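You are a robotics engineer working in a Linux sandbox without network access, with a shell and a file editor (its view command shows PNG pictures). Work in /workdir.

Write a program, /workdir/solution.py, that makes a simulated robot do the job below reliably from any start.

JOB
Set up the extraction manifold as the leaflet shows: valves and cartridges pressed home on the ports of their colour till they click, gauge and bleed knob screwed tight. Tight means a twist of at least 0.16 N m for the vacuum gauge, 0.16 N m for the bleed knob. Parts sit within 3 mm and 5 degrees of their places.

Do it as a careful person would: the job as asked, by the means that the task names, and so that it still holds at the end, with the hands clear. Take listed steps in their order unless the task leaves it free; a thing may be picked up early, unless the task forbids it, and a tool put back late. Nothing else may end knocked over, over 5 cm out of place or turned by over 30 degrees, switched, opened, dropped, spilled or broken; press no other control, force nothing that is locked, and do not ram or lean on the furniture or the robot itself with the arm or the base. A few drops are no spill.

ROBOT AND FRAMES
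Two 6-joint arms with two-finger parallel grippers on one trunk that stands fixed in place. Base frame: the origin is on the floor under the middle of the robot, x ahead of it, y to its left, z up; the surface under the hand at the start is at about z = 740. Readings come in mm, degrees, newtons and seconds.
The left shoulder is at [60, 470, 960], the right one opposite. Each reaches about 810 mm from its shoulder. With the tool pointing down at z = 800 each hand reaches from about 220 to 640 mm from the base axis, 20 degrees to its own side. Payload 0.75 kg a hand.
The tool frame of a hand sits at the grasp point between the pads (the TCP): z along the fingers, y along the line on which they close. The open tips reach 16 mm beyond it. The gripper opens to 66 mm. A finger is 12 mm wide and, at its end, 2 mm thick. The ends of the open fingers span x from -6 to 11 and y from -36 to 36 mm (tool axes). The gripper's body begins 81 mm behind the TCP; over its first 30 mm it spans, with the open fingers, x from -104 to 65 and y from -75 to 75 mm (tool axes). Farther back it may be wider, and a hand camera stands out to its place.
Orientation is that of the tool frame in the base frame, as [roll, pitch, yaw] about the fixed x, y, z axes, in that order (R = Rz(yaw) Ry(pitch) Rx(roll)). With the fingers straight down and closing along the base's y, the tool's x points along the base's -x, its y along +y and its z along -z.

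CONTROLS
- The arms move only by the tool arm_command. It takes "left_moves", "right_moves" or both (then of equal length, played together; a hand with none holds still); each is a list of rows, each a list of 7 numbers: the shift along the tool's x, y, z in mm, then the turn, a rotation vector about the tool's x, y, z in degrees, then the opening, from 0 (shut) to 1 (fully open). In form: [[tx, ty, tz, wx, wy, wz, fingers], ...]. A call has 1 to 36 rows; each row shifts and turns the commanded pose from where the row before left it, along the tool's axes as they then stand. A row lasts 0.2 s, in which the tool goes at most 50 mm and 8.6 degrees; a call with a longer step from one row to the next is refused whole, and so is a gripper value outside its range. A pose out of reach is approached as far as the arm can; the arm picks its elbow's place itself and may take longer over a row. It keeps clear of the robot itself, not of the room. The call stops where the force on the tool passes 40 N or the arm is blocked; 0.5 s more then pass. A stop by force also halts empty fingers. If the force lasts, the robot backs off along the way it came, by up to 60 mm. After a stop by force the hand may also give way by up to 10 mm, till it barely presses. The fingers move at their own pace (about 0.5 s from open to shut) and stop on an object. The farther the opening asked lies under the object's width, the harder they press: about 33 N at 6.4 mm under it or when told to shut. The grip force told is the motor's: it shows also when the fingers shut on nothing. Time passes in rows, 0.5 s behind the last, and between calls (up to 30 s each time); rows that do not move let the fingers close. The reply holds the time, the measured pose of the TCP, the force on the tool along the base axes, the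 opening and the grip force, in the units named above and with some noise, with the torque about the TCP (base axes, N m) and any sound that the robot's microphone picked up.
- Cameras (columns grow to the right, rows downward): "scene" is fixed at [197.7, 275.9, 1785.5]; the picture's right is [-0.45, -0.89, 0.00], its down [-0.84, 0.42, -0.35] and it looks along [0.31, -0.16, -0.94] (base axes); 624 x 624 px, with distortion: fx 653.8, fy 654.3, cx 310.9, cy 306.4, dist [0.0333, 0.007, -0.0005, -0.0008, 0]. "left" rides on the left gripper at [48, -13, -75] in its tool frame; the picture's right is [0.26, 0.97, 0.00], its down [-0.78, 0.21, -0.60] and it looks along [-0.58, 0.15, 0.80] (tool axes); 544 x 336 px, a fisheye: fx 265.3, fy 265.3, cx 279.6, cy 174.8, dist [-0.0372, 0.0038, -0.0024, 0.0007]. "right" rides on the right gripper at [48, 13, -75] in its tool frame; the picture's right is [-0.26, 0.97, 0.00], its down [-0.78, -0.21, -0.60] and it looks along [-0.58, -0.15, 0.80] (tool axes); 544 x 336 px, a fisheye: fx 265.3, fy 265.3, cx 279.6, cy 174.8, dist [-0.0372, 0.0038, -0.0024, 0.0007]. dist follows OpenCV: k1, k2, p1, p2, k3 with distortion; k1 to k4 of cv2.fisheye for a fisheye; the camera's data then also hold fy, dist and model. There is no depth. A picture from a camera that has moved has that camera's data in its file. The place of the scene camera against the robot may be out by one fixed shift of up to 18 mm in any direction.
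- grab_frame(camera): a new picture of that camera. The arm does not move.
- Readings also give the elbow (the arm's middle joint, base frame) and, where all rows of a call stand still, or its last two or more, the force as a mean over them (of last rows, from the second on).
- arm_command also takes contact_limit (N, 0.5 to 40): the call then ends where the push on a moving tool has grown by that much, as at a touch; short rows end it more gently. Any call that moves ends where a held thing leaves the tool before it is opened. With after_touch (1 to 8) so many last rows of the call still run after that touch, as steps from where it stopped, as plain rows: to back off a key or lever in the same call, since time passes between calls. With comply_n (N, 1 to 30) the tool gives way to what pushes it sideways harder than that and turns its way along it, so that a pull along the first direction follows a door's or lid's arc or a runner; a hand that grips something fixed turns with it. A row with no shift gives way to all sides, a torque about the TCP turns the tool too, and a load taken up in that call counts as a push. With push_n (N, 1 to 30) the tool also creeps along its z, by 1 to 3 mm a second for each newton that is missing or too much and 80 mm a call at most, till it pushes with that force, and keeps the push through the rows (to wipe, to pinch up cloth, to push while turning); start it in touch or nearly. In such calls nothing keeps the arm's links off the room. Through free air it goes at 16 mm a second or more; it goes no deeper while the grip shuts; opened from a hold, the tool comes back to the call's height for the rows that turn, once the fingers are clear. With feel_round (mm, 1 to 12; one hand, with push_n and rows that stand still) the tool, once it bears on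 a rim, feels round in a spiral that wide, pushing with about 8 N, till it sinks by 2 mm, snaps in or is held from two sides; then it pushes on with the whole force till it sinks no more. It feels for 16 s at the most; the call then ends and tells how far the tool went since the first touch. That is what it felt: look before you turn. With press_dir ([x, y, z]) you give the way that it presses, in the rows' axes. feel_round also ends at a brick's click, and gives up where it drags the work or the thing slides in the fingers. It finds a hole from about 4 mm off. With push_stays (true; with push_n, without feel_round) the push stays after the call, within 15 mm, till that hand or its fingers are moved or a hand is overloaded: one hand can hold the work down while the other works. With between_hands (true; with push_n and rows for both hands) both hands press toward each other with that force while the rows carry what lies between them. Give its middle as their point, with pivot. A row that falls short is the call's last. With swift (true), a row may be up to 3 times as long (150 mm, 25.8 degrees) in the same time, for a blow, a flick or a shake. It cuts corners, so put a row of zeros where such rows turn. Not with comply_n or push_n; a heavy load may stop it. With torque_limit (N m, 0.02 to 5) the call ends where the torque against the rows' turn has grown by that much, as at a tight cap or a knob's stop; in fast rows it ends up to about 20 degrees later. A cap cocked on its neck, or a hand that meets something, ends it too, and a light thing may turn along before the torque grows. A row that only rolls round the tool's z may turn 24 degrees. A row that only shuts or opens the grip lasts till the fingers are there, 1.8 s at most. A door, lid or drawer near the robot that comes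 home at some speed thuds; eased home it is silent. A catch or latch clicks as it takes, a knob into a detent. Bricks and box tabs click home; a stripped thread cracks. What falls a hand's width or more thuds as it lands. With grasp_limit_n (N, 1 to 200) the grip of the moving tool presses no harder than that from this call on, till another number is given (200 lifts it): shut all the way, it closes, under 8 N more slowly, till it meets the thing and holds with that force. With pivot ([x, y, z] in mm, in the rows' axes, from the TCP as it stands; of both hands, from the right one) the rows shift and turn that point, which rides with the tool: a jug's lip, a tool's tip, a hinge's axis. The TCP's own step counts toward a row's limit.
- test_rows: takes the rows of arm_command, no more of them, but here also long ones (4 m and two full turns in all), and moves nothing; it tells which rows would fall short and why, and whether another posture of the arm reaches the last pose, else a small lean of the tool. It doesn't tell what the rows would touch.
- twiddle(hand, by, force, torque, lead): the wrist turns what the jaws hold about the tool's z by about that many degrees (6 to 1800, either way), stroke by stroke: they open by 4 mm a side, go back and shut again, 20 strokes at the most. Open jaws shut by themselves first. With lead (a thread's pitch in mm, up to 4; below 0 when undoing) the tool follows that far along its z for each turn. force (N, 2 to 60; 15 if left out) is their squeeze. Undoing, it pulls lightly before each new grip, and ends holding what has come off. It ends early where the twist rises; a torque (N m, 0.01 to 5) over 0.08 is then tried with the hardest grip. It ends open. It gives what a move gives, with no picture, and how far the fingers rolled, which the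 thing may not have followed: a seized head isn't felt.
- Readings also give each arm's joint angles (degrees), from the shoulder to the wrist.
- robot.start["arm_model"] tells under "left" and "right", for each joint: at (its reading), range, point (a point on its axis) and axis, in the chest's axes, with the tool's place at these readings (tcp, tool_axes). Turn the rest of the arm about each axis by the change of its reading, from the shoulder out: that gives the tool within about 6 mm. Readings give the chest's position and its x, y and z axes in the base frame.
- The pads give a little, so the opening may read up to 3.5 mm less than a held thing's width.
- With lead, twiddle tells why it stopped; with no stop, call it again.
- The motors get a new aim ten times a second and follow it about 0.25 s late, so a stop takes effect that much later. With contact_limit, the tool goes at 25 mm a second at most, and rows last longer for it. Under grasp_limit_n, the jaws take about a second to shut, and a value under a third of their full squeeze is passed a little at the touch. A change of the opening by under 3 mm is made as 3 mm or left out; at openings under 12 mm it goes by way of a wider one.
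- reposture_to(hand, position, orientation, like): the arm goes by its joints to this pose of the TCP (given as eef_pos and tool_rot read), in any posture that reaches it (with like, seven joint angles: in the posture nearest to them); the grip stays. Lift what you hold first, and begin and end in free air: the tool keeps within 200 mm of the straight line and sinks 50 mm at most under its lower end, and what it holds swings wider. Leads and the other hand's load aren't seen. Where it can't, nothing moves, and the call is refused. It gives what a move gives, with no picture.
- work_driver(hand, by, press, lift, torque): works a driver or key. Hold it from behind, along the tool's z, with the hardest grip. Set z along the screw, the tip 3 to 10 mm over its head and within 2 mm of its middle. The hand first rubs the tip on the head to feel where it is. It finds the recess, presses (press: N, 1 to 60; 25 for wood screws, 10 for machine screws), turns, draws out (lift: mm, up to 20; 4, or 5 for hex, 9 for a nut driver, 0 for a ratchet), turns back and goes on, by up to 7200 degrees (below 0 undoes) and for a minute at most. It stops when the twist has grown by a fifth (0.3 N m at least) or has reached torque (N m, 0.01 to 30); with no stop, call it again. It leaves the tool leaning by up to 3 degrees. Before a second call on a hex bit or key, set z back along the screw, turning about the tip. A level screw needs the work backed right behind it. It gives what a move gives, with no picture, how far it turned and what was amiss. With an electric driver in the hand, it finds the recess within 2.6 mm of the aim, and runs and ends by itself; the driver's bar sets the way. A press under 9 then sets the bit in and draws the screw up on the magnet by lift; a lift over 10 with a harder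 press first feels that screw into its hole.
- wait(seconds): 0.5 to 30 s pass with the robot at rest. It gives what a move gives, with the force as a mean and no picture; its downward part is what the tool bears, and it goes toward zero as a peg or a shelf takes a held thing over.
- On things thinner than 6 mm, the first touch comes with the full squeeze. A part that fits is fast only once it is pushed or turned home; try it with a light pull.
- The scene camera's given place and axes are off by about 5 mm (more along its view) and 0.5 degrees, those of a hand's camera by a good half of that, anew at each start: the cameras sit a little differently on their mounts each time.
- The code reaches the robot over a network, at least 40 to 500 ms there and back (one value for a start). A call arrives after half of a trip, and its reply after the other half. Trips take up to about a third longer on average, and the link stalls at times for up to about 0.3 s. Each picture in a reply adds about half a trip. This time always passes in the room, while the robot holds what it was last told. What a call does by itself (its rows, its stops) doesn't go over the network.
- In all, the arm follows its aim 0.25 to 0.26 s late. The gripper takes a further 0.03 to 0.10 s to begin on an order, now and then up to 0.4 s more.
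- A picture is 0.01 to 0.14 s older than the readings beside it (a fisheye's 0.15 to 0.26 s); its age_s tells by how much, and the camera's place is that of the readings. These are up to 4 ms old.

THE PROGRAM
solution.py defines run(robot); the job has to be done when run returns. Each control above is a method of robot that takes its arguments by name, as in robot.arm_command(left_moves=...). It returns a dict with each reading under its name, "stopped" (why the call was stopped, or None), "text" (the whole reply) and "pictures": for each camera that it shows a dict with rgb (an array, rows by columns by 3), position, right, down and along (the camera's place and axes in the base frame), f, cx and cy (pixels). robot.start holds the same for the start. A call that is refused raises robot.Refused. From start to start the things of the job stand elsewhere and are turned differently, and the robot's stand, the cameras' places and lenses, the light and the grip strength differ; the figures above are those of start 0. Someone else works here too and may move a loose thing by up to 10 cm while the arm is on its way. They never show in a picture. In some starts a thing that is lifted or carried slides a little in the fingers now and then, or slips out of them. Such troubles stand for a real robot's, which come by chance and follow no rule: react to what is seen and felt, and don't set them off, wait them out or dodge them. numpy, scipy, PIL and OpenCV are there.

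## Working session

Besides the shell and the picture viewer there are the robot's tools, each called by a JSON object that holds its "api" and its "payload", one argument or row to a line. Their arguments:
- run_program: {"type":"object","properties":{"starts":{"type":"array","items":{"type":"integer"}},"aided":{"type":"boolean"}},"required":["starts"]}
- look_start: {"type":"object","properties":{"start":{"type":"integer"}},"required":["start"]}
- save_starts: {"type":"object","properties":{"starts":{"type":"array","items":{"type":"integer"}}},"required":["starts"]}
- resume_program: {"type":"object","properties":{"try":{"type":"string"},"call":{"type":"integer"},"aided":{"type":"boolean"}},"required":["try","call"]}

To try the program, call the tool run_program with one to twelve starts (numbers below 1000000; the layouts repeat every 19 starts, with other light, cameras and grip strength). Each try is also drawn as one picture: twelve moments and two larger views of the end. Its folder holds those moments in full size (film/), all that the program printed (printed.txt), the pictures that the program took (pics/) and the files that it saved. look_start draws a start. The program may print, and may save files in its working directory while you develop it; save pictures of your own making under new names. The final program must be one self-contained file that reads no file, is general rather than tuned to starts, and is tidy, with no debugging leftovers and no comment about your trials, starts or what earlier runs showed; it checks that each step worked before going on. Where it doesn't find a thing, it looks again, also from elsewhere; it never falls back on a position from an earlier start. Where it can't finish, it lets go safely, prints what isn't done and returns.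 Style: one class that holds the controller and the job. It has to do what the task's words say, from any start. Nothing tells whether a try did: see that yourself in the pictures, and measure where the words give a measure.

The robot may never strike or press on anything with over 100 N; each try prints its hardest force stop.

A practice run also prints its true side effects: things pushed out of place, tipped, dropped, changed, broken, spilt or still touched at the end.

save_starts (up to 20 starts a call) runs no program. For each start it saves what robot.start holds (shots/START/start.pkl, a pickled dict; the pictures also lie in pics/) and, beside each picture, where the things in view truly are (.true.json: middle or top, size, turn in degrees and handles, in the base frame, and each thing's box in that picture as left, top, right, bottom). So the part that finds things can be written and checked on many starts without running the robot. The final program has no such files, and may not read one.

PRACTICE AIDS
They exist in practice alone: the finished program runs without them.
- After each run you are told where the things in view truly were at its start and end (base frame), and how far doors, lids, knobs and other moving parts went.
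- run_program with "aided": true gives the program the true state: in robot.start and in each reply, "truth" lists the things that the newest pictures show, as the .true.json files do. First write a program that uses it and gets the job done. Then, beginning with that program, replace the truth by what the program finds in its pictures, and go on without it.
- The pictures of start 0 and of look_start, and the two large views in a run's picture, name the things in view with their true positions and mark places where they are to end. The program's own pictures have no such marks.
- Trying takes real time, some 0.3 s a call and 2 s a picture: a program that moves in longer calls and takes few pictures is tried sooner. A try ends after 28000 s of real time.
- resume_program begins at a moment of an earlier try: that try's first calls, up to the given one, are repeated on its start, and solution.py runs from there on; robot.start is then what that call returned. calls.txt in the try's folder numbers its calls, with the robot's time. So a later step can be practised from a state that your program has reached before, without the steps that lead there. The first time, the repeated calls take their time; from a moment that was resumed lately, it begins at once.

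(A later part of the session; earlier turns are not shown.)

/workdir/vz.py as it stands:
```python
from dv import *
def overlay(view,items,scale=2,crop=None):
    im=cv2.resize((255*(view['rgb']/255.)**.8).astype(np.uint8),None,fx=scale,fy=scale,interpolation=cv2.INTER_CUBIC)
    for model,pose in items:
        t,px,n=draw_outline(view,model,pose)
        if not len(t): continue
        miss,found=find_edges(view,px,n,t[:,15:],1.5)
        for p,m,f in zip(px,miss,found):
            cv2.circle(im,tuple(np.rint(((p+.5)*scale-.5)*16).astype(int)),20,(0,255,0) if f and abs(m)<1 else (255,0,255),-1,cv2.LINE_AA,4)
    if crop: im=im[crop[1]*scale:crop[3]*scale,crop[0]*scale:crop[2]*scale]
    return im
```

```bash
cd /workdir && cat p_job.py
```

```text
    # ------------------------------------------------------------ finding things

    def survey(self):
        for hand in HANDS:
            self.park(hand)
            for opening in (FULL_GAP, 30):
                self.set_fingers(hand, opening)
                self.sight_fingers(hand)
        view = self.snap("scene")
        for name, hand in OWNERS.items():
            if not self.find(view, name, hand):
                raise Trouble(f"the {name} was not found")

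    def look(self, hand, *names):
        """Measures things in a new picture of a hand's camera, the held one first. Gives those that were seen."""
        view, held, seen = self.snap(hand), self.held(hand), []
        if held:
            self.loosen(held, self.slip(held, 0.1, 0.15))
            if self.measure(view, held, leeway=self.slip(held, 2.0, 4.0)):
                seen.append(held)
        return seen + [name for name in names if self.measure(view, name)]

    # ------------------------------------------------------------ planning a hold

    def room(self, goal, gap, places):
        """The least distance from the hand to the table and to the things at these places."""
        points = carry(goal, hand_points(gap))
        return min([points[:, 2].min() - TABLE] + [distance_to(self.shapes[name], carry(inverse(pose), points))
                                                   for name, pose in places.items()
                                                   if np.linalg.norm((pose - goal)[:3, 3]) < 330])

    def rate_hold(self, hand, point, heading, lean, lift, gap, places):
        goal = pinch_pose(point, heading, lean)
        stretch = max(self.stretch(hand, goal), self.stretch(hand, shifted(goal, UP * lift)))
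        bend = min(self.bend(hand, backed_off(goal, height)) for height in (0, 60, 120))
        if stretch > REACH or bend < 11:
            return -100.0
        way = point - self.arms[hand]["chain"]["shoulder"]
        askew = abs(wrap(heading - np.degrees(np.arctan2(way[1], way[0]))))
        return min(self.room(goal, gap, places), 7) - 0.02 * askew - 0.08 * max(stretch - EASY_REACH, 0) - 0.25 * max(22 - bend, 0)

    def plan(self, hand, name, mouth, depth):
        """Picks the lean and both headings with most room and least lean, for taking a thing into a socket."""
        kind, source, target = kind_of(name), self.pose(name), shifted(mouth, -depth * UP)
        places = {other: self.pose(other) for other in self.things() if other != name}
        swing = (-WRING, 0, WRING) if self.is_plugged(name) else (0,)
        options = []
        for lean in range(kind["lean"], 62, 4):
            def taking(heading):
                return min(self.rate_hold(hand, carry(source, UP * kind["at"]), heading + more, lean, 0 if more else 20,
                                          kind["width"] + kind["spare"], places) for more in swing)

            def leaving(heading):
                return self.rate_hold(hand, carry(target, UP * kind["at"]), heading, lean, depth + kind["hover"],
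                                      kind["width"] + kind["spare"], places)

            if name == "lid":
                pairs = [(yaw_of(source) + side, yaw_of(target) + side) for side in (90, -90)]
            elif name == "rack":
                pairs = [(heading + wrap(yaw_of(source) - yaw_of(target), 180), heading) for heading in range(-70, 71, 5)]
            else:
                pairs = [[max(range(-85, 86, 5), key=rate) for rate in (taking, leaving)]]
            options += [(taking(first) + leaving(second) - 0.08 * lean, lean, first, second) for first, second in pairs]
        score, lean, first, second = max(options)
        if score < -20:
            raise Trouble(f"the {name} is out of reach")
        return {**kind, "lean": lean, "from": first - yaw_of(source), "to": second, "score": score}

    def arc(self, hand, name):
        """The lean and the two headings between which the hand has room to turn a thing on its stud."""
        kind, places = kind_of(name), {other: self.pose(other) for other in self.things() if other != name}
        point = carry(self.pose("tank"), (*STUDS[name][:2], BLOCK_TOP + kind["at"]))
        options = []
        for lean in range(20, 45, 4):
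            for first in range(0, 90, 5):
                last = first
                while last < first + 95 and self.has_room(hand, point, last, lean, kind["width"] + 7, places):
                    last += 5
                options.append((last - first - 0.3 * lean, lean, first, last - 5))
        return max(options)[1:]

    def has_room(self, hand, point, heading, lean, gap, places):
        goal = pinch_pose(point, heading, lean)
        return self.stretch(hand, goal) < EASY_REACH + 15 and self.bend(hand, goal) > 15 and self.room(goal, gap, places) > 2.5

    # ------------------------------------------------------------ picking up and putting down

    def is_plugged(self, name):
        return self.marks(name)[0] == "lid" and name != "lid"

    def marks(self, name):
        """What to measure in order to know where a thing is."""
        parent = self.nodes[name]["parent"]
        if parent in ("stand", "tray"):
            return [parent]
        if parent == "lid" or parent and "valve" in parent:
            return ["lid", name]
        return [name] if parent is None or name == "lid" else ["tank", name]

    def pick(self, hand, name, hold):
        marks, plugged = self.marks(name), self.is_plugged(name)

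        def goal():
            return pinch_pose(carry(self.pose(name), UP * hold["at"]), hold["from"] + yaw_of(self.pose(name)), hold["lean"])

        def look():
            if not self.look(hand, *marks):
                self.lost.add(marks[0])
                raise Trouble(f"the {marks[0]} is not where it was")

        above = height_of(self.shapes[name]) - hold["at"] + 14
        self.travel(hand, backed_off(goal(), above + 70), opening=FULL_GAP)
        look()
        self.glide(hand, self.drawn_in(hand, backed_off(goal(), above + 25)), pace=15)
        look()
        self.glide(hand, self.drawn_in(hand, backed_off(goal(), above), REACH + 8), pace=15, opening=hold["width"] + hold["spare"])
        look()
        self.glide(hand, goal(), pace=8)
        self.look(hand, *marks)
        self.settle(hand, goal(), within=1.0, tries=3)
        self.trim(hand, goal(), within=0.6, tries=4)
        self.set_fingers(hand, 0, grasp_limit_n=200)
        if abs(self.gap(hand) - hold["width"] + 1.2) > 3:
            self.lost.add(marks[0])
            raise Trouble(f"the {name} is not in the fingers")
        mouth = shifted(self.pose(name), UP * hold["entry"])
        self.hand_to(name, hand, doubt([0.5, 0.5, 0.3], [0.5, 0.5, 1.5]))
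        self.holds[hand] = hold
        self.look(hand)
        if plugged:
            self.wring_out(hand, mouth)
        self.rise(hand, 20)
        self.look(hand)

    def wring_out(self, hand, mouth):
        """Draws a part out of a port by turning it to and fro; a plain pull would lift the lid."""
        start, angle = self.pose(hand), 0
        for attempt in range(4):
            poses = []
            for turn_to in (WRING, -WRING, WRING, -WRING, 0):
                poses += [twisted(start, np.r_[0, 0, 7 + attempt, 0, 0, np.radians(between)], mouth[:3, 3])
                          for between in np.linspace(angle, turn_to, 2 + abs(turn_to - angle) // 7)[1:]]
                angle = turn_to
            self.follow(hand, poses)
            self.loosen("lid", LID_PLAY)
            if self.pose(self.held(hand))[2, 3] > mouth[2, 3] + 2 and self.measure(self.snap(hand), "lid", 0.72):
                return
        raise Trouble(f"the {self.held(hand)} does not come out of its port")

    def fetch(self, hand, name, base, mouth, depth):
        """Takes a thing in hand, so held that it can go that deep into a socket of a base thing."""
        if self.held(hand) != name:
            self.park(OTHER[hand])
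            hold = self.plan(hand, name, self.pose(base) @ frame(mouth), depth)
            if base == "tank":
                self.rehearse(hand, hold, mouth)
            self.pick(hand, name, hold)

    def rehearse(self, hand, hold, mouth):
        """Measures the tank with the empty hand from where the held thing will hide it."""
        for back, rise in ((70, 40), (35, 0), (0, 0)):
            point = carry(self.pose("tank"), mouth) + UP * (hold["at"] + hold["hover"] + rise)
            goal = pinch_pose(point, hold["to"], hold["lean"])
            self.travel(hand, shifted(goal, -back * unit(goal[:3, 2] * [1, 1, 0])), opening=FULL_GAP)
            self.look(hand, "tank")

    def goal_for(self, hand, base, at):
        """The tool's pose at which the held thing is at a place on a base; a round thing is turned to suit the hold."""
        name, target = self.held(hand), self.pose(base) @ frame(at)
        back = inverse(self.nodes[name]["local"])
        off = self.holds[hand]["to"] - heading_of(target @ back)
        return target @ upright((0, 0, 0), {"lid": 0, "rack": 180 * np.rint(off / 180)}.get(name, off)) @ back

    def place_on(self, name, base):
        return carry(inverse(self.pose(base)), self.pose(name)[:3, 3])

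    def set_in(self, hand, base, mouth, marks):
        """Brings the held thing over a socket and sinks it in lightly, as deep as it needs to be guided."""
        name, hold = self.held(hand), self.holds[hand]

        def goal(height, aside=(0, 0, 0)):
            return shifted(self.goal_for(hand, base, mouth), UP * height + aside)

        def height():
            return self.place_on(name, base)[2] - mouth[2]

        clear = max(TABLE + RIM + 12 - carry(self.pose(base), mouth)[2], 0) if base == "rack" else 0
        self.travel(hand, backed_off(goal(hold["hover"] + clear), 60))
        self.look(hand, *marks)
        for hover in sorted({hold["hover"] + clear, hold["hover"]}, reverse=True):
            self.glide(hand, self.drawn_in(hand, goal(hover), REACH + 8), pace=12)
            self.look(hand, *marks)
        for ahead, across in ((0, 0), (-1, 0), (1, 0), (0, 1), (0, -1), (-2, 0), (2, 0)):
            aside = carry(upright((0, 0, 0), hold["to"]), (1.2 * ahead, 1.2 * across, 0))
            self.glide(hand, goal(5, aside), pace=4)
            self.look(hand, *marks)
            foot = self.nodes[name]["local"][:3, 3]
            self.creep(hand, foot, carry(goal(2, aside), foot) - carry(self.pose(hand), foot))
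            self.trim(hand, goal(2, aside), foot, within=0.45)
            for _ in range(5):
                before = height()
                by = (carry(goal(0, aside), foot) - carry(self.pose(hand), foot)) * (0.7 if before > 0 else 0.3)
                self.creep(hand, foot, np.append(by[:2], -2.5 if before > 0.5 else -4.0))
                if height() < -hold["entry"] or before - height() < 0.4 and before < 1.5:
                    break
            for push in range(3, hold["push"] + 1, 2):
                if height() > -hold["entry"]:
                    self.press(hand, shifted(self.pose(hand), -0.5 * UP), push)
            self.look(hand, *marks)
            if height() < -0.75 * hold["entry"] and np.linalg.norm((self.place_on(name, base) - mouth)[:2]) < 3.5:
                return
        raise Trouble(f"the {name} does not go into its place")

    def lower(self, hand, base, seat):
        """Lets the held thing down its guide until it rests on its seat."""
        name = self.held(hand)
        for height in (40, 12, 3, -3):
            if self.place_on(name, base)[2] > seat[2] + height + 2:
                aim = np.append(self.place_on(name, base)[:2] + np.array(seat[:2]), 2 * seat[2] + 2 * height) / 2
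                self.glide(hand, self.goal_for(hand, base, aim), pace=6)

    def let_go(self, hand, base):
        name, hold = self.held(hand), self.holds[hand]
        self.press(hand, self.pose(hand), 0)
        self.hand_to(name, base, doubt(0.8, 1.5))
        self.set_fingers(hand, hold["width"] + hold["spare"])
        self.withdraw(hand, slant=self.is_plugged(name))

    def withdraw(self, hand, slant=False):
        start = self.pose(hand)
        self.glide(hand, self.drawn_in(hand, shifted(start, -55 * start[:3, 2] if slant else 45 * UP)), pace=8)
        self.glide(hand, self.drawn_in(hand, backed_off(self.pose(hand), 35 if slant else 45)), opening=FULL_GAP)

    def check(self, hand, name, base, seat, marks, rise=2.5):
        """Measures a thing that was put down, and objects unless it sits upright on its seat."""
        view = self.snap(hand)
        for mark in marks:
            self.measure(view, mark)
        if not self.measure(view, name, leeway=doubt(2.5, 2.0)):
            self.lost.add(name)
            raise Trouble(f"the {name} is not to be seen in its place")
        local = inverse(self.pose(base)) @ self.pose(name)
        miss = local[:3, 3] - seat
        if np.linalg.norm(miss[:2]) > 3.5 or abs(miss[2]) > rise or np.linalg.norm(local[:2, 2]) > np.radians(4):
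            raise Trouble(f"the {name} does not sit right")

    # ------------------------------------------------------------ the leaflet's steps

    def put(self, name, base, seat, depth):
        """Stands a thing on a seat that lies so deep in its guide."""
        hand, mouth, marks = "left", seat + depth * UP, ["tank", base][:1 + (base != "tank")]
        self.fetch(hand, name, base, mouth, depth)
        self.set_in(hand, base, mouth, marks)
        self.lower(hand, base, seat)
        self.let_go(hand, base)
        self.check(hand, name, base, seat, marks)

    def screw(self, name):
        """Sets the knob or gauge on its stud and turns it, stroke by stroke, till it stands against the slipping pads."""
        hand, kind, mouth = "right", kind_of(name), np.append(STUDS[name][:2], THREAD_TOP)
        if self.nodes[name]["parent"] != "tank":
            self.fetch(hand, name, "tank", mouth, kind["entry"])
            self.set_in(hand, "tank", mouth, ["tank"])
            self.press(hand, self.pose(hand), 0)
            self.hand_to(name, "tank", doubt([0.5, 0.5, 1.5], 1.0))
        lean, last, first = self.arc(hand, name)
        gap, twists = kind["width"] + 7, []

        def at(heading):
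            return pinch_pose(self.pose(name)[:3, 3] + UP * kind["at"], heading, lean)

        def sweep(a, b):
            return [at(heading) for heading in np.linspace(a, b, 2 + int(abs(b - a) / 7.4))[1:]]

        def height():
            self.loosen("tank", doubt([0.3, 0.3, 0], [0, 0, 0.1]))
            self.loosen(name, doubt([0.15, 0.15, 0.8], 0.2))
            if name not in self.look(hand, "tank", name):
                self.check(hand, name, "tank", mouth, ["tank"], 12)
            return self.place_on(name, "tank")[2]

        self.set_fingers(hand, gap)
        self.glide(hand, at(last), pace=12)
        for count in range(int(3300 / (first - last))):
            if count % 4 == 0:
                print(count, height(), self.true(name))
            self.follow(hand, [gap, *sweep(last, first), None, 0, *sweep(first, last)], relax=False,
                        grasp_limit_n=1000 * SLIP_TWIST / (PAD_FRICTION * kind["width"]))
            way = self.read_pose(hand)[:3, 2]
            twists.append(self.now[hand + "_wrist_torque"] @ way / way[2])
            print("twist", lean, last, first, round(twists[-1], 2), self.now[hand + "_grasp_force"], self.now[hand + "_wrist_torque"])
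            if count > 5 and min(twists[-3:]) - np.median(twists[:12]) > TIGHT and height() < THREAD_FOOT + 2:
                break
        else:
            raise Trouble(f"the {name} does not get tight")
        self.set_fingers(hand, gap)
        self.withdraw(hand)

    def plug(self, name):
        """Presses a valve or cartridge home; one that the right hand can't take there, it leaves in the blue port for the left."""
        colour, part = name.split()

        def socket(colour):
            return ("lid", np.array([PORTS[colour], 0, LID_TOP])) if part == "valve" else (colour + " valve", VALVE_TOP * UP)

        hand = "left" if PORTS[colour] < 0 else "right"
        if hand == "left" and self.held(hand) != name and not self.is_plugged(name):
            base, mouth = socket("blue")
            self.fetch("right", name, base, mouth, TIP)
            self.set_in("right", base, mouth, ["lid"])
            self.let_go("right", base)
            self.loosen("lid", LID_PLAY)
            self.check("right", name, base, mouth - UP * kind_of(name)["entry"], ["lid"])
        base, mouth = socket(colour)
        self.fetch(hand, name, base, mouth, TIP)
        self.set_in(hand, base, mouth, ["lid"])
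        start = self.pose(hand)
        for push in range(11, 38, 3):
            stopped = self.press(hand, shifted(start, UP * (self.pose(hand)[2, 3] - start[2, 3] - 1)), push)
            print("push", push, self.now[hand + "_contact_force"], self.place_on(name, base) - mouth)
            if stopped or "snap" in self.now["text"]:
                break
        clicked = "snap" in self.now["text"]
        self.let_go(hand, base)
        self.loosen("lid", LID_PLAY)
        if not clicked:
            raise Trouble(f"the {name} did not click")
        self.add(name, base, frame(mouth - TIP * UP), doubt(0.2, 0.3))

    def steps(self):
        """What the leaflet asks for, in its order: a description and how to do it."""
        steps = [("rack into the tank", self.put, "rack", "tank", FLOOR * UP, RIM - FLOOR)]
        for number, x in enumerate(sorted(PORTS.values(), reverse=True)):
            steps.append((f"vial {number + 1} into the rack", self.put_vial, f"vial {number + 1}", x))
        steps += [(f"{name} screwed tight", self.screw, name) for name in ("knob", "gauge")]
        steps.append(("lid onto the tank", self.put, "lid", "tank", (RIM - LID_LIP) * UP, LID_LIP))
        return steps + [(f"{colour} {part} pressed home", self.plug, f"{colour} {part}")
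                        for part in ("valve", "cartridge") for colour in ("yellow", "red", "green", "blue")]

    def put_vial(self, name, x):
        along = np.sign((inverse(self.pose("tank")) @ self.pose("rack"))[0, 0])
        self.put(name, "rack", np.array([x * along, 0, HOLE_FLOOR]), RACK_TOP - 1.5 - HOLE_FLOOR)

    def recover(self):
        """After trouble: takes the hands up and clear, and looks for whatever is missing."""
        for hand in HANDS:
            if self.pose(hand)[2, 3] < TABLE + 240:
                if not self.held(hand):
                    self.set_fingers(hand, min(self.gap(hand) + 8, FULL_GAP))
                self.glide(hand, self.drawn_in(hand, shifted(self.pose(hand), 60 * UP)), pace=8)
        for name in sorted(self.lost):
            for hand in HANDS:
                self.park(hand)
            if name not in OWNERS or not self.find(self.snap("scene"), name, OWNERS[name]):
                raise Trouble(f"the {name} was not found")
            self.lost.remove(name)

    def attempt(self, action, *arguments):
        for tries_left in (3, 2, 1, 0):
            try:
                self.recover() if tries_left < 3 else None
                return action(*arguments)
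            except Trouble as trouble:
                print(f"Trouble: {trouble}.")
                if not tries_left:
                    raise
```

```bash
cd /workdir && cat show.py t23.py; grep -v '^$' runs/031_start0/printed.txt | cut -c1-200 | tail -60
```

```text
# python3 show.py run n1 n2 ... | a-b   -> v/a.png ; option s=scale c=cols raw=1 crop=u0,v0,u1,v1
import sys
from dv import *
from lib import *
exec(open('vz.py').read())
run=glob.glob(f'runs/{sys.argv[1]}*')[0]; L=pickle.load(open(run+'/log.pkl','rb'))['shots']; o=dict(a.split('=') for a in sys.argv[2:] if '=' in a); want=[]
for a in sys.argv[2:]:
    if '=' not in a: b=[int(x) for x in a.split('-')]; want+=range(b[0],b[-1]+1)
sc=float(o.get('s',1)); ims=[]
for x in L:
    if x['n'] not in want: continue
    v=x['view']; v['image']=make_view(dict(rgb=v['rgb'],right=[1,0,0],down=[0,1,0],along=[0,0,1],position=[0,0,0],f=1,cx=0,cy=0))['image']; v['pose']=np.eye(4); k=max(2,int(np.ceil(sc)))
    im=cv2.resize((255*(v['rgb']/255.)**.75).astype(np.uint8),None,fx=k,fy=k,interpolation=cv2.INTER_CUBIC)
    for name,model,pose,ok,free in ([] if 'raw' in o else x['items']):
        v['free']=np.unpackbits(free)[:v['rgb'].size//3].reshape(v['rgb'].shape[:2])>0
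        t,px,n=draw_outline(v,model,pose)
        if not len(t): continue
        miss,found=find_edges(v,px,n,t[:,15:],1.5)
        for p,m,f in zip(px,miss,found): cv2.circle(im,tuple(np.rint(((p+.5)*k-.5)*16).astype(int)),int(17*k/sc),((0,255,0) if ok else (0,200,255)) if f and abs(m)<1 else (255,0,255),-1,cv2.LINE_AA,4)
    if 'crop' in o: c=[int(a)*k for a in o['crop'].split(',')]; im=im[c[1]:c[3],c[0]:c[2]]
    im=np.ascontiguousarray(cv2.resize(im,None,fx=sc/k,fy=sc/k,interpolation=cv2.INTER_AREA)); cv2.putText(im,str(x['n']),(4,18),0,.6,(255,255,0),2); ims.append(im)
sheet(ims,int(o.get('c',3)),'v/a.png')
import pickle,sys,glob,numpy as np
np.set_printoptions(precision=1,suppress=True,linewidth=200)
run=glob.glob(f'runs/{sys.argv[1]}*')[0]; L=pickle.load(open(run+'/log.pkl','rb'))['calls']; a,b=int(sys.argv[2]),int(sys.argv[3])
for n,k,kw,r in L:
    if a<=n<=b and k!='grab_frame':
        h='left' if 'left_moves' in kw or kw.get('hand')=='left' else 'right'; rows=np.array(kw.get(h+'_moves',[[0]*7]))
        print(n,k,len(rows),'sum',rows[:,:6].sum(0),{x:y for x,y in kw.items() if 'moves' not in x},'t',r['time'],r[h+'_eef_pos'],r[h+'_tool_rot'],'F',r[h+'_contact_force'],'T',r[h+'_wrist_torque'],'q',r[h+'_joint angles'],r[h+'_finger_gap'],r['stopped'])
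        if len(sys.argv)>4: print(rows); print(r['text'])
  [168] left  rack: FAIL 0.48/22/s1 [0. 0. 0.] [0. 0. 0.] true [536.0, 71.0, 792.0] yaw -90.0 tilt 0 z [751.0, 833.0] est-true [-1.2  1.6 -0.9]
  [170] left  vial 2: ok 0.72/56/s0 0.66/52/s0 [ 0.  -0.1 -0.1] [-0.   0.   0.1] true [526.0, 42.0, 904.0] yaw -166.0 tilt 2 z [867.0, 940.0] est-true [-0.4  3.7 -1. ]
  [170] left  tank: ok 0.91/115/s1 [ 0.  -0.1 -0.5] [-0.  0.  0.] 
  [170] left  rack: FAIL 0.23/10/s0 [0. 0. 0.] [0. 0. 0.] true [536.0, 71.0, 792.0] yaw -90.0 tilt 0 z [751.0, 833.0] est-true [-1.2  1.7 -0.9]
  [172] left  vial 2: ok 0.87/66/s0 0.84/64/s0 [-0.1 -0.2 -0.1] [-0.1  0.1  0. ] true [537.0, 34.0, 835.0] yaw -166.0 tilt 2 z [799.0, 872.0] est-true [-1.6  3.8 -0.1]
  [172] left  tank: ok 0.98/100/s2 [0.4 0.3 0.5] [ 0.1  0.  -0. ] 
  [172] left  rack: FAIL 0.23/11/s0 [0. 0. 0.] [0. 0. 0.] true [536.0, 71.0, 792.0] yaw -90.0 tilt 0 z [751.0, 833.0] est-true [-1.1  1.6 -0.9]
  [174] left  vial 2: ok 0.83/53/s0 0.81/51/s0 [-0.  -0.1 -0.1] [-0.  0. -0.] true [537.0, 36.0, 817.0] yaw -166.0 tilt 2 z [781.0, 854.0] est-true [-1.5  3.1 -0.3]
  [174] left  tank: ok 0.83/87/s0 [ 0.   0.  -0.1] [ 0. -0.  0.] 
  [174] left  rack: FAIL 0.15/8/s0 [0. 0. 0.] [0. 0. 0.] true [536.0, 71.0, 792.0] yaw -90.0 tilt 0 z [751.0, 833.0] est-true [-1.1  1.6 -0.9]
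  [185] left  vial 2: ok 0.86/44/s0 0.84/43/s0 [-0.  -0.  -0.1] [ 0.  0. -0.] true [536.0, 36.0, 810.0] yaw -166.0 tilt 2 z [773.0, 846.0] est-true [-1.7  3.7 -0.9]
  [185] left  tank: ok 0.73/83/s0 [-0.1  0.  -0.1] [ 0. -0. -0.] 
  [185] left  rack: FAIL 0.09/4/s0 [0. 0. 0.] [0. 0. 0.] true [536.0, 72.0, 792.0] yaw -90.0 tilt 0 z [751.0, 833.0] est-true [-1.1  0.6 -0.9]
  [193] left  tank: ok 0.74/156/s0 [-0.2 -0.1 -0.2] [-0.  0.  0.] 
  [193] left  rack: ok 0.76/39/s0 [ 0.1  0.1 -0. ] [ 0. -0. -0.] 
  [193] left  vial 2: ok 0.70/50/s3 0.70/50/s1 [-0.2  0.7 -0.3] [-1.9 -0.5  0. ] 
== MARK vial 2 into the rack call 193 t=357.5
plan vial 3 {'at': 64.0, 'width': 22.0, 'weight': 0.2, 'lean': 16.0, 'spare': 10.0, 'hover': 14.0, 'entry': 4.0, 'push': 3.0, 'from': 89.7, 'to': -35.0, 'score': 11.3}
  [195] left  stand: ok 0.77/207/s1 [-0.3  0.4 -0.1] [ 0.1 -0.   0.3] 
  [197] left  stand: ok 0.77/201/s1 [0.2 0.3 0.1] [ 0.1 -0.1  0.1] 
  [199] left  stand: ok 0.79/213/s0 [ 0.1  0.2 -0. ] [ 0.  -0.   0.1] 
  [201] left  stand: ok 0.81/212/s0 [-0.   0.1  0.1] [0. 0. 0.] 
  [205] left  vial 3: ok 0.81/46/s3 0.77/44/s1 [ 0.6 -0.3  0.2] [0.5 0.5 0. ] true [516.0, 274.0, 782.0] yaw -114.0 tilt 1 z [746.0, 818.0] est-true [-2.2  3.2 -0.4]
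  [207] left  vial 3: ok 0.79/64/s0 0.81/66/s0 [ 0.1 -0.   0.1] [-0.  -0.2  0. ] true [516.0, 274.0, 801.0] yaw -114.0 tilt 0 z [764.0, 837.0] est-true [-3.   2.6 -0.9]
  [209] left  vial 3: ok 0.72/58/s0 0.75/61/s0 [ 0.1 -0.1  0. ] [-0.1 -0.2  0. ] true [529.0, 108.0, 966.0] yaw -125.0 tilt 0 z [930.0, 1002.0] est-true [-1.4  3.1 -0.5]
  [209] left  tank: ok 0.96/216/s1 [-0.4 -0.7  0.2] [-0.2  0.  -0. ] 
  [209] left  rack: ok 0.94/91/s0 [ 0.1  0.1 -0. ] [ 0.  -0.  -0.1] 
  [211] left  vial 3: ok 0.79/64/s1 0.79/64/s0 [ 0.2 -0.1  0.1] [-0.1 -0.3  0. ] true [535.0, 105.0, 908.0] yaw -125.0 tilt 0 z [872.0, 944.0] est-true [-1.1  3.3 -1.3]
  [211] left  tank: ok 0.93/181/s0 [-0.4  0.1 -0.2] [0. 0. 0.] 
  [211] left  rack: ok 0.93/93/s1 [ 0.   0.2 -0.1] [-0.  0. -0.] 
  [213] left  vial 3: ok 0.73/59/s0 0.89/71/s0 [ 2.1 -0.4  0. ] [-0.4 -2.   0.2] true [537.0, 105.0, 830.0] yaw -125.0 tilt 0 z [794.0, 866.0] est-true [-1.   2.8 -1.2]
  [213] left  tank: ok 0.90/131/s0 [ 0.2  0.1 -0.1] [ 0.1  0.  -0. ] 
  [213] left  rack: ok 0.85/72/s1 [0.1 0.  0.1] [-0.1  0.  -0.1] 
  [215] left  vial 3: ok 0.80/64/s0 0.82/66/s0 [-0.   0.   0.1] [-0.  -0.1  0. ] true [536.0, 106.0, 822.0] yaw -125.0 tilt 2 z [786.0, 859.0] est-true [-1.3  2.5 -0.4]
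  [215] left  tank: ok 0.89/131/s0 [-0.1 -0.  -0.2] [0.1 0.  0. ] 
  [215] left  rack: ok 0.75/63/s0 [ 0.1 -0.   0.1] [-0.1  0.  -0. ] 
  [223] left  vial 3: ok 0.82/54/s0 0.79/52/s0 [-0.   0.   0.1] [ 0. -0.  0.] true [536.0, 105.0, 809.0] yaw -125.0 tilt 3 z [773.0, 846.0] est-true [-0.8  3.1 -0. ]
  [223] left  tank: ok 0.81/123/s2 [-0.3  0.1 -0.3] [ 0.  -0.   0.1] 
  [223] left  rack: FAIL 0.35/28/s0 [0. 0. 0.] [0. 0. 0.] true [536.0, 70.0, 792.0] yaw -90.0 tilt 0 z [751.0, 833.0] est-true [-1.   2.6 -0.9]
  [231] left  tank: ok 0.92/170/s0 [ 0.3  0.1 -0. ] [ 0.1 -0.  -0. ] 
  [231] left  rack: ok 0.83/88/s1 [ 0.  -0.3  0.1] [-0.1 -0.  -0. ] 
  [231] left  vial 3: FAIL 0.58/41/s2 0.61/43/s1 [0. 0. 0.] [0. 0. 0.] true [537.0, 104.0, 792.0] yaw -124.0 tilt 0 z [756.0, 828.0] est-true [0.2 2.5 0.2]
Trouble: the vial 3 is not to be seen in its place.
Trouble: the vial 3 was not found.
Trouble: the vial 3 was not found.
Trouble: the vial 3 was not found.
Traceback (most recent call last):
  File "solution.py", line 1461, in guarded
    try: f(j)
         ~^^^
  File "solution.py", line 1468, in job
    j.attempt(*action); j.k+=1; j.mark(text)
    ~~~~~~~~~^^^^^^^^^
  File "solution.py", line 1388, in attempt
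    self.recover() if tries_left < 3 else None
    ~~~~~~~~~~~~^^
  File "solution.py", line 1382, in recover
    raise Trouble(f"the {name} was not found")
<run_path>.Trouble: the vial 3 was not found
== MARK end call 235 t=437.4
```

```bash
cd /workdir && grep -v '^$' runs/031_start0/printed.txt | cut -c1-200 | grep -E '^\s+\[(6[0-9]|10[0-3]|13[0-9])\]|Trouble|MARK|plan' | head -60; python3 show.py 031 69 103 138 193 231 223 s=1.2 c=3
```

```text
== MARK surveyed call 13 t=24.0
plan rack {'at': 73.0, 'width': 16.0, 'weight': 2.5, 'lean': 20.0, 'spare': 12.0, 'hover': 13.0, 'entry': 5.0, 'push': 0.0, 'from': 59.9, 'to': -30.0, 'score': 10.3}
  [60] left  rack: ok 0.92/139/s1 [ 0.1 -0.   0. ] [-0.  -0.1  0.1] true [534.0, 72.0, 876.0] yaw -90.0 tilt 0 z [835.0, 918.0] est-true [-2.5  2.5 -0.4]
  [60] left  tank: ok 0.96/49/s0 [0.2 0.  0.1] [-0.  0.  0.] 
  [69] left  tank: ok 0.95/186/s2 [-1.   0.5  0.1] [0.1 0.2 0.1] 
  [69] left  rack: ok 0.97/134/s6 [-1.3  1.8 -0.6] [0.6 0.4 0.4] 
== MARK rack into the tank call 69 t=146.2
plan vial 1 {'at': 64.0, 'width': 22.0, 'weight': 0.2, 'lean': 28.0, 'spare': 10.0, 'hover': 14.0, 'entry': 4.0, 'push': 3.0, 'from': 84.7, 'to': -35.0, 'score': 1.6}
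  [103] left  tank: ok 0.97/170/s1 [-0.5 -0.2 -0.2] [ 0.   0.1 -0.1] 
  [103] left  rack: ok 0.77/34/s0 [-0.2  0.1  0. ] [ 0.   0.1 -0. ] 
  [103] left  vial 1: ok 0.85/47/s1 0.84/46/s0 [-0.2  0.3 -0.2] [-0.7 -0.6 -0. ] 
== MARK vial 1 into the rack call 103 t=206.2
plan vial 2 {'at': 64.0, 'width': 22.0, 'weight': 0.2, 'lean': 28.0, 'spare': 10.0, 'hover': 14.0, 'entry': 4.0, 'push': 3.0, 'from': 79.8, 'to': -85.0, 'score': 6.4}
  [138] left  vial 2: ok 0.82/40/s0 0.81/39/s0 [-0. -0. -0.] [ 0.  0. -0.] true [535.0, 36.0, 806.0] yaw -165.0 tilt 2 z [770.0, 843.0] est-true [-1.5  3.6 -0.3]
  [138] left  tank: ok 0.70/74/s0 [-0.1 -0.   0.1] [ 0.  0. -0.] 
  [138] left  rack: FAIL 0.00/0/s0 [0. 0. 0.] [0. 0. 0.] true [535.0, 71.0, 792.0] yaw -91.0 tilt 0 z [751.0, 833.0] est-true [-0.2  1.8 -0.8]
Trouble: the vial 2 does not sit right.
plan vial 2 {'at': 64.0, 'width': 22.0, 'weight': 0.2, 'lean': 28.0, 'spare': 10.0, 'hover': 14.0, 'entry': 4.0, 'push': 3.0, 'from': 79.6, 'to': -85.0, 'score': 1.8}
== MARK vial 2 into the rack call 193 t=357.5
plan vial 3 {'at': 64.0, 'width': 22.0, 'weight': 0.2, 'lean': 16.0, 'spare': 10.0, 'hover': 14.0, 'entry': 4.0, 'push': 3.0, 'from': 89.7, 'to': -35.0, 'score': 11.3}
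Trouble: the vial 3 is not to be seen in its place.
Trouble: the vial 3 was not found.
Trouble: the vial 3 was not found.
Trouble: the vial 3 was not found.
    raise Trouble(f"the {name} was not found")
<run_path>.Trouble: the vial 3 was not found
== MARK end call 235 t=437.4
```

View /workdir/v/a.png

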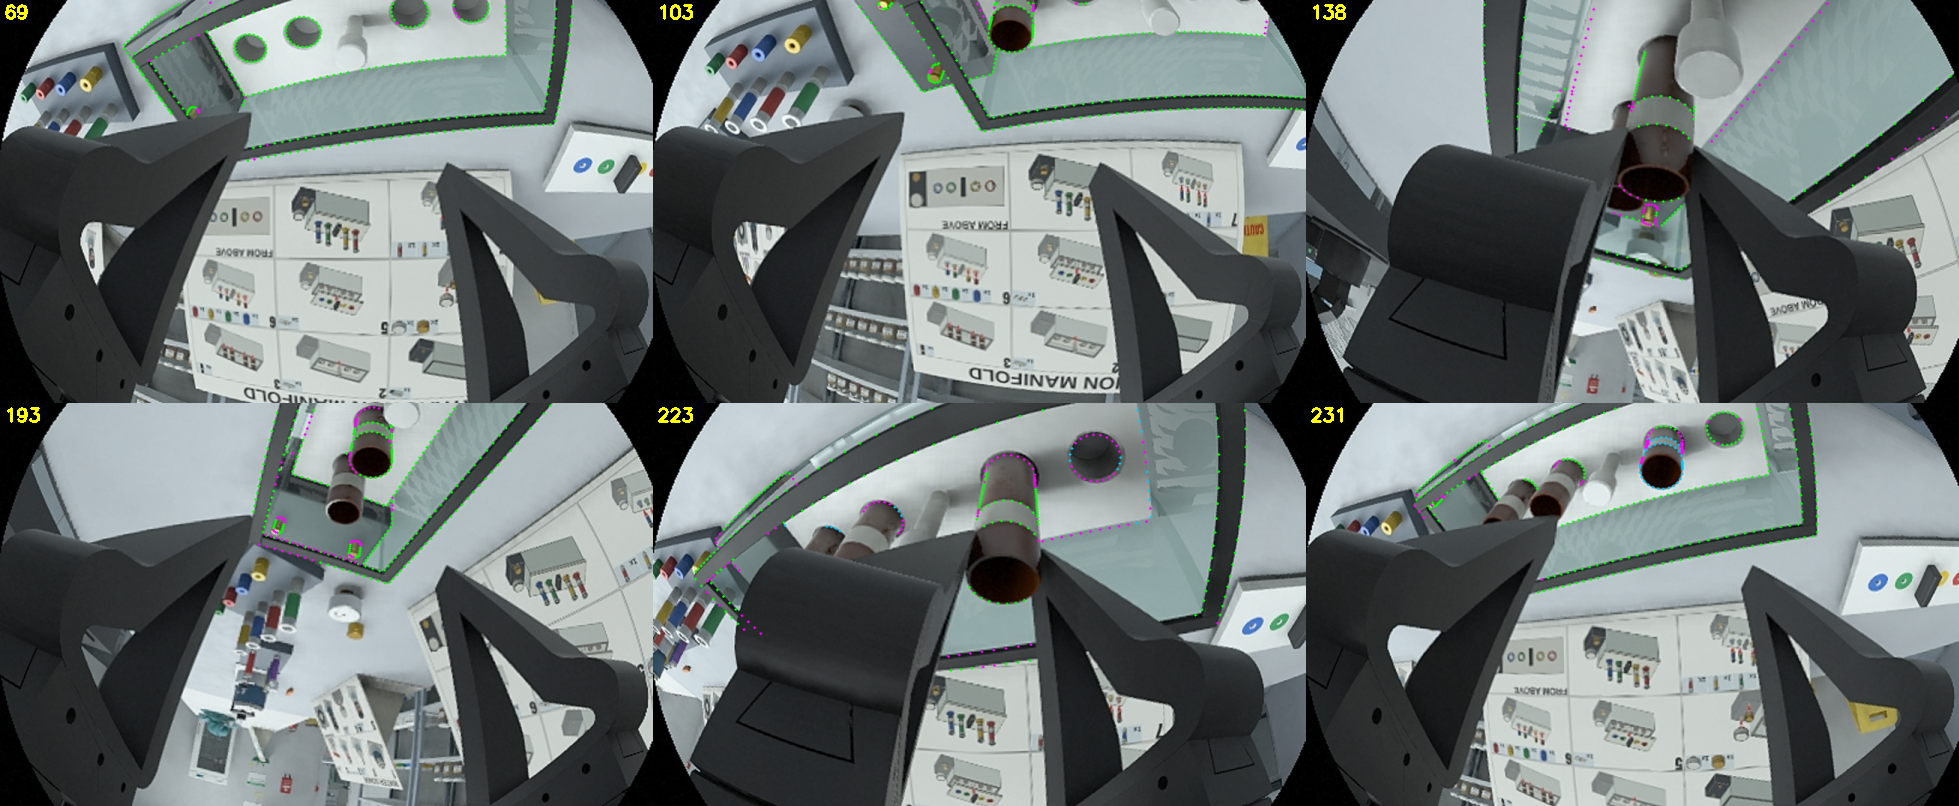

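View /workdir/start0/pics/000_scene.png

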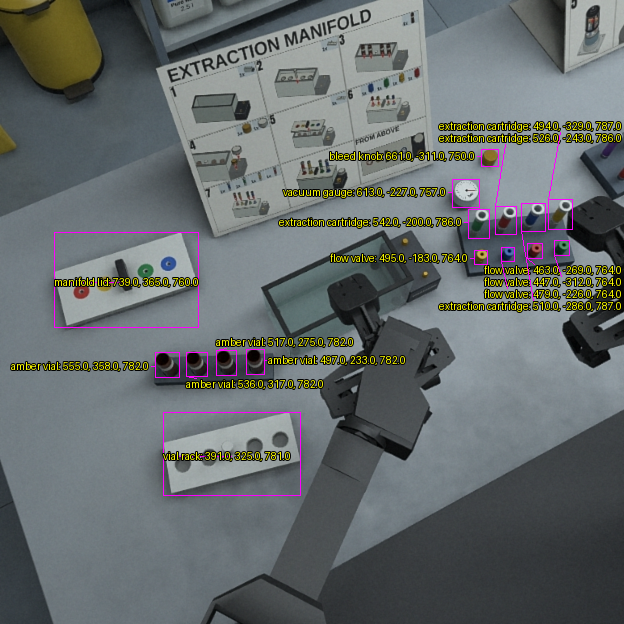

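```bash
cd /workdir && grep -v '^$' runs/031_start0/printed.txt | cut -c1-200 | grep -E '^\s+\[(12[0-9]|13[0-9]|14[0-9])\]' | head -40; ls runs/031_start0 runs/031_start0/pics | head -30; cat dv.py | head -30
```

```text
  [120] left  vial 2: ok 0.60/48/s1 0.75/60/s0 [ 0.9 -0.8  0.1] [-0.8 -0.9  0. ] true [511.0, 66.0, 971.0] yaw -164.0 tilt 0 z [935.0, 1007.0] est-true [-0.9  3.3 -2.1]
  [120] left  tank: ok 0.87/92/s1 [-0.7  0.7 -0.7] [ 0.1  0.1 -0. ] 
  [120] left  rack: FAIL 0.12/5/s0 [0. 0. 0.] [0. 0. 0.] true [536.0, 70.0, 792.0] yaw -90.0 tilt 0 z [751.0, 833.0] est-true [-1.4  2.7 -0.8]
  [122] left  vial 2: ok 0.72/58/s0 0.72/58/s0 [-0.  -0.1  0. ] [-0.1  0.   0.1] true [527.0, 42.0, 909.0] yaw -165.0 tilt 1 z [873.0, 945.0] est-true [-0.6  3.3 -1.4]
  [122] left  tank: ok 0.88/121/s1 [ 0.5 -0.1 -0.5] [ 0.  0. -0.] 
  [122] left  rack: FAIL 0.16/7/s0 [0. 0. 0.] [0. 0. 0.] true [536.0, 70.0, 792.0] yaw -90.0 tilt 0 z [751.0, 833.0] est-true [-1.3  2.7 -0.8]
  [124] left  vial 2: ok 0.90/63/s0 [-0.1 -0.1 -0. ] [-0.1  0.  -0.1] true [538.0, 36.0, 827.0] yaw -165.0 tilt 1 z [790.0, 863.0] est-true [-1.7  4.1 -1.6]
  [124] left  tank: ok 0.96/90/s1 [-0.1  0.4 -0.3] [ 0.1  0.  -0. ] 
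  [124] left  rack: FAIL 0.20/10/s0 [0. 0. 0.] [0. 0. 0.] true [536.0, 70.0, 792.0] yaw -90.0 tilt 0 z [751.0, 833.0] est-true [-1.3  2.7 -0.8]
  [126] left  vial 2: ok 0.84/53/s0 0.81/51/s0 [ 0. -0. -0.] [-0. -0. -0.] true [537.0, 36.0, 815.0] yaw -165.0 tilt 2 z [779.0, 852.0] est-true [-1.1  3.5 -0.5]
  [126] left  tank: ok 0.80/84/s1 [ 0.3  0.1 -0. ] [ 0. -0.  0.] 
  [126] left  rack: FAIL 0.10/5/s0 [0. 0. 0.] [0. 0. 0.] true [536.0, 70.0, 792.0] yaw -90.0 tilt 0 z [751.0, 833.0] est-true [-1.2  2.8 -0.8]
  [138] left  vial 2: ok 0.82/40/s0 0.81/39/s0 [-0. -0. -0.] [ 0.  0. -0.] true [535.0, 36.0, 806.0] yaw -165.0 tilt 2 z [770.0, 843.0] est-true [-1.5  3.6 -0.3]
  [138] left  tank: ok 0.70/74/s0 [-0.1 -0.   0.1] [ 0.  0. -0.] 
  [138] left  rack: FAIL 0.00/0/s0 [0. 0. 0.] [0. 0. 0.] true [535.0, 71.0, 792.0] yaw -91.0 tilt 0 z [751.0, 833.0] est-true [-0.2  1.8 -0.8]
  [146] left  tank: ok 0.72/153/s0 [ 0.1 -0.1 -0.1] [-0.  0. -0.] 
  [146] left  rack: ok 0.76/41/s0 [ 0.1  0.1 -0.1] [ 0.1 -0.1  0. ] 
  [146] left  vial 2: ok 0.61/44/s8 0.72/52/s3 [-0.3  2.  -2.6] [-1.9 -1.6  0.1] 
runs/031_start0:
calls.txt
film
film.png
log.pkl
pics
printed.txt
solution.py
state_103.txt
state_13.txt
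state_193.txt
state_235.txt
state_69.txt

runs/031_start0/pics:
000_left.json
000_left.png
000_right.json
000_right.png
000_scene.json
000_scene.png
006_left.json
006_left.png
008_left.json
008_left.png
014_right.json
014_right.png
016_right.json
016_right.png
017_scene.json
import numpy as np, cv2, pickle, json, glob
from scipy.spatial.transform import Rotation as Rot
from PIL import Image
np.set_printoptions(precision=2,suppress=True,linewidth=160)
def load_pic(path):
    d=json.load(open(path[:-4]+'.json'))
    for k in('position','right','down','along','dist'): d[k]=np.array(d[k],float)
    d['rgb']=np.array(Image.open(path).convert('RGB'))
    return d
def camR(p):
    R=np.stack([p['right'],p['down'],p['along']],1); u,_,v=np.linalg.svd(R); return u@v
def K(p): return np.array([[p['f'],0,p['cx']],[0,p['fy'],p['cy']],[0,0,1]])
def proj(p,X):
    X=np.atleast_2d(X); c=(X-p['position'])@camR(p)
    if p['model']=='fisheye':
        r=np.hypot(c[:,0],c[:,1]); th=np.arctan2(r,c[:,2]); k=p['dist']
        td=th*(1+k[0]*th**2+k[1]*th**4+k[2]*th**6+k[3]*th**8)
        s=td/np.maximum(r,1e-9)
        return np.stack([p['f']*c[:,0]*s+p['cx'],p['fy']*c[:,1]*s+p['cy']],1)
    return cv2.projectPoints(c,np.zeros(3),np.zeros(3),K(p),p['dist'])[0][:,0]
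def ray(p,uv):
    uv=np.atleast_2d(np.array(uv,float))
    if p['model']=='fisheye':
        x=(uv[:,0]-p['cx'])/p['f']; y=(uv[:,1]-p['cy'])/p['fy']; td=np.hypot(x,y); th=td.copy(); k=p['dist']
        for _ in range(20): th=td/(1+k[0]*th**2+k[1]*th**4+k[2]*th**6+k[3]*th**8)
        s=np.sin(th)/np.maximum(td,1e-9); d=np.stack([x*s,y*s,np.cos(th)],1)
    else:
        n=cv2.undistortPoints(uv[:,None],K(p),p['dist'])[:,0]; d=np.c_[n,np.ones(len(n))]; d/=np.linalg.norm(d,axis=1)[:,None]
    return d@camR(p).T
def onz(p,uv,z):
```

```bash
cd /workdir && python3 show.py 031 120 122 124 126 s=1.6 c=2
```

```text
(no output)
```

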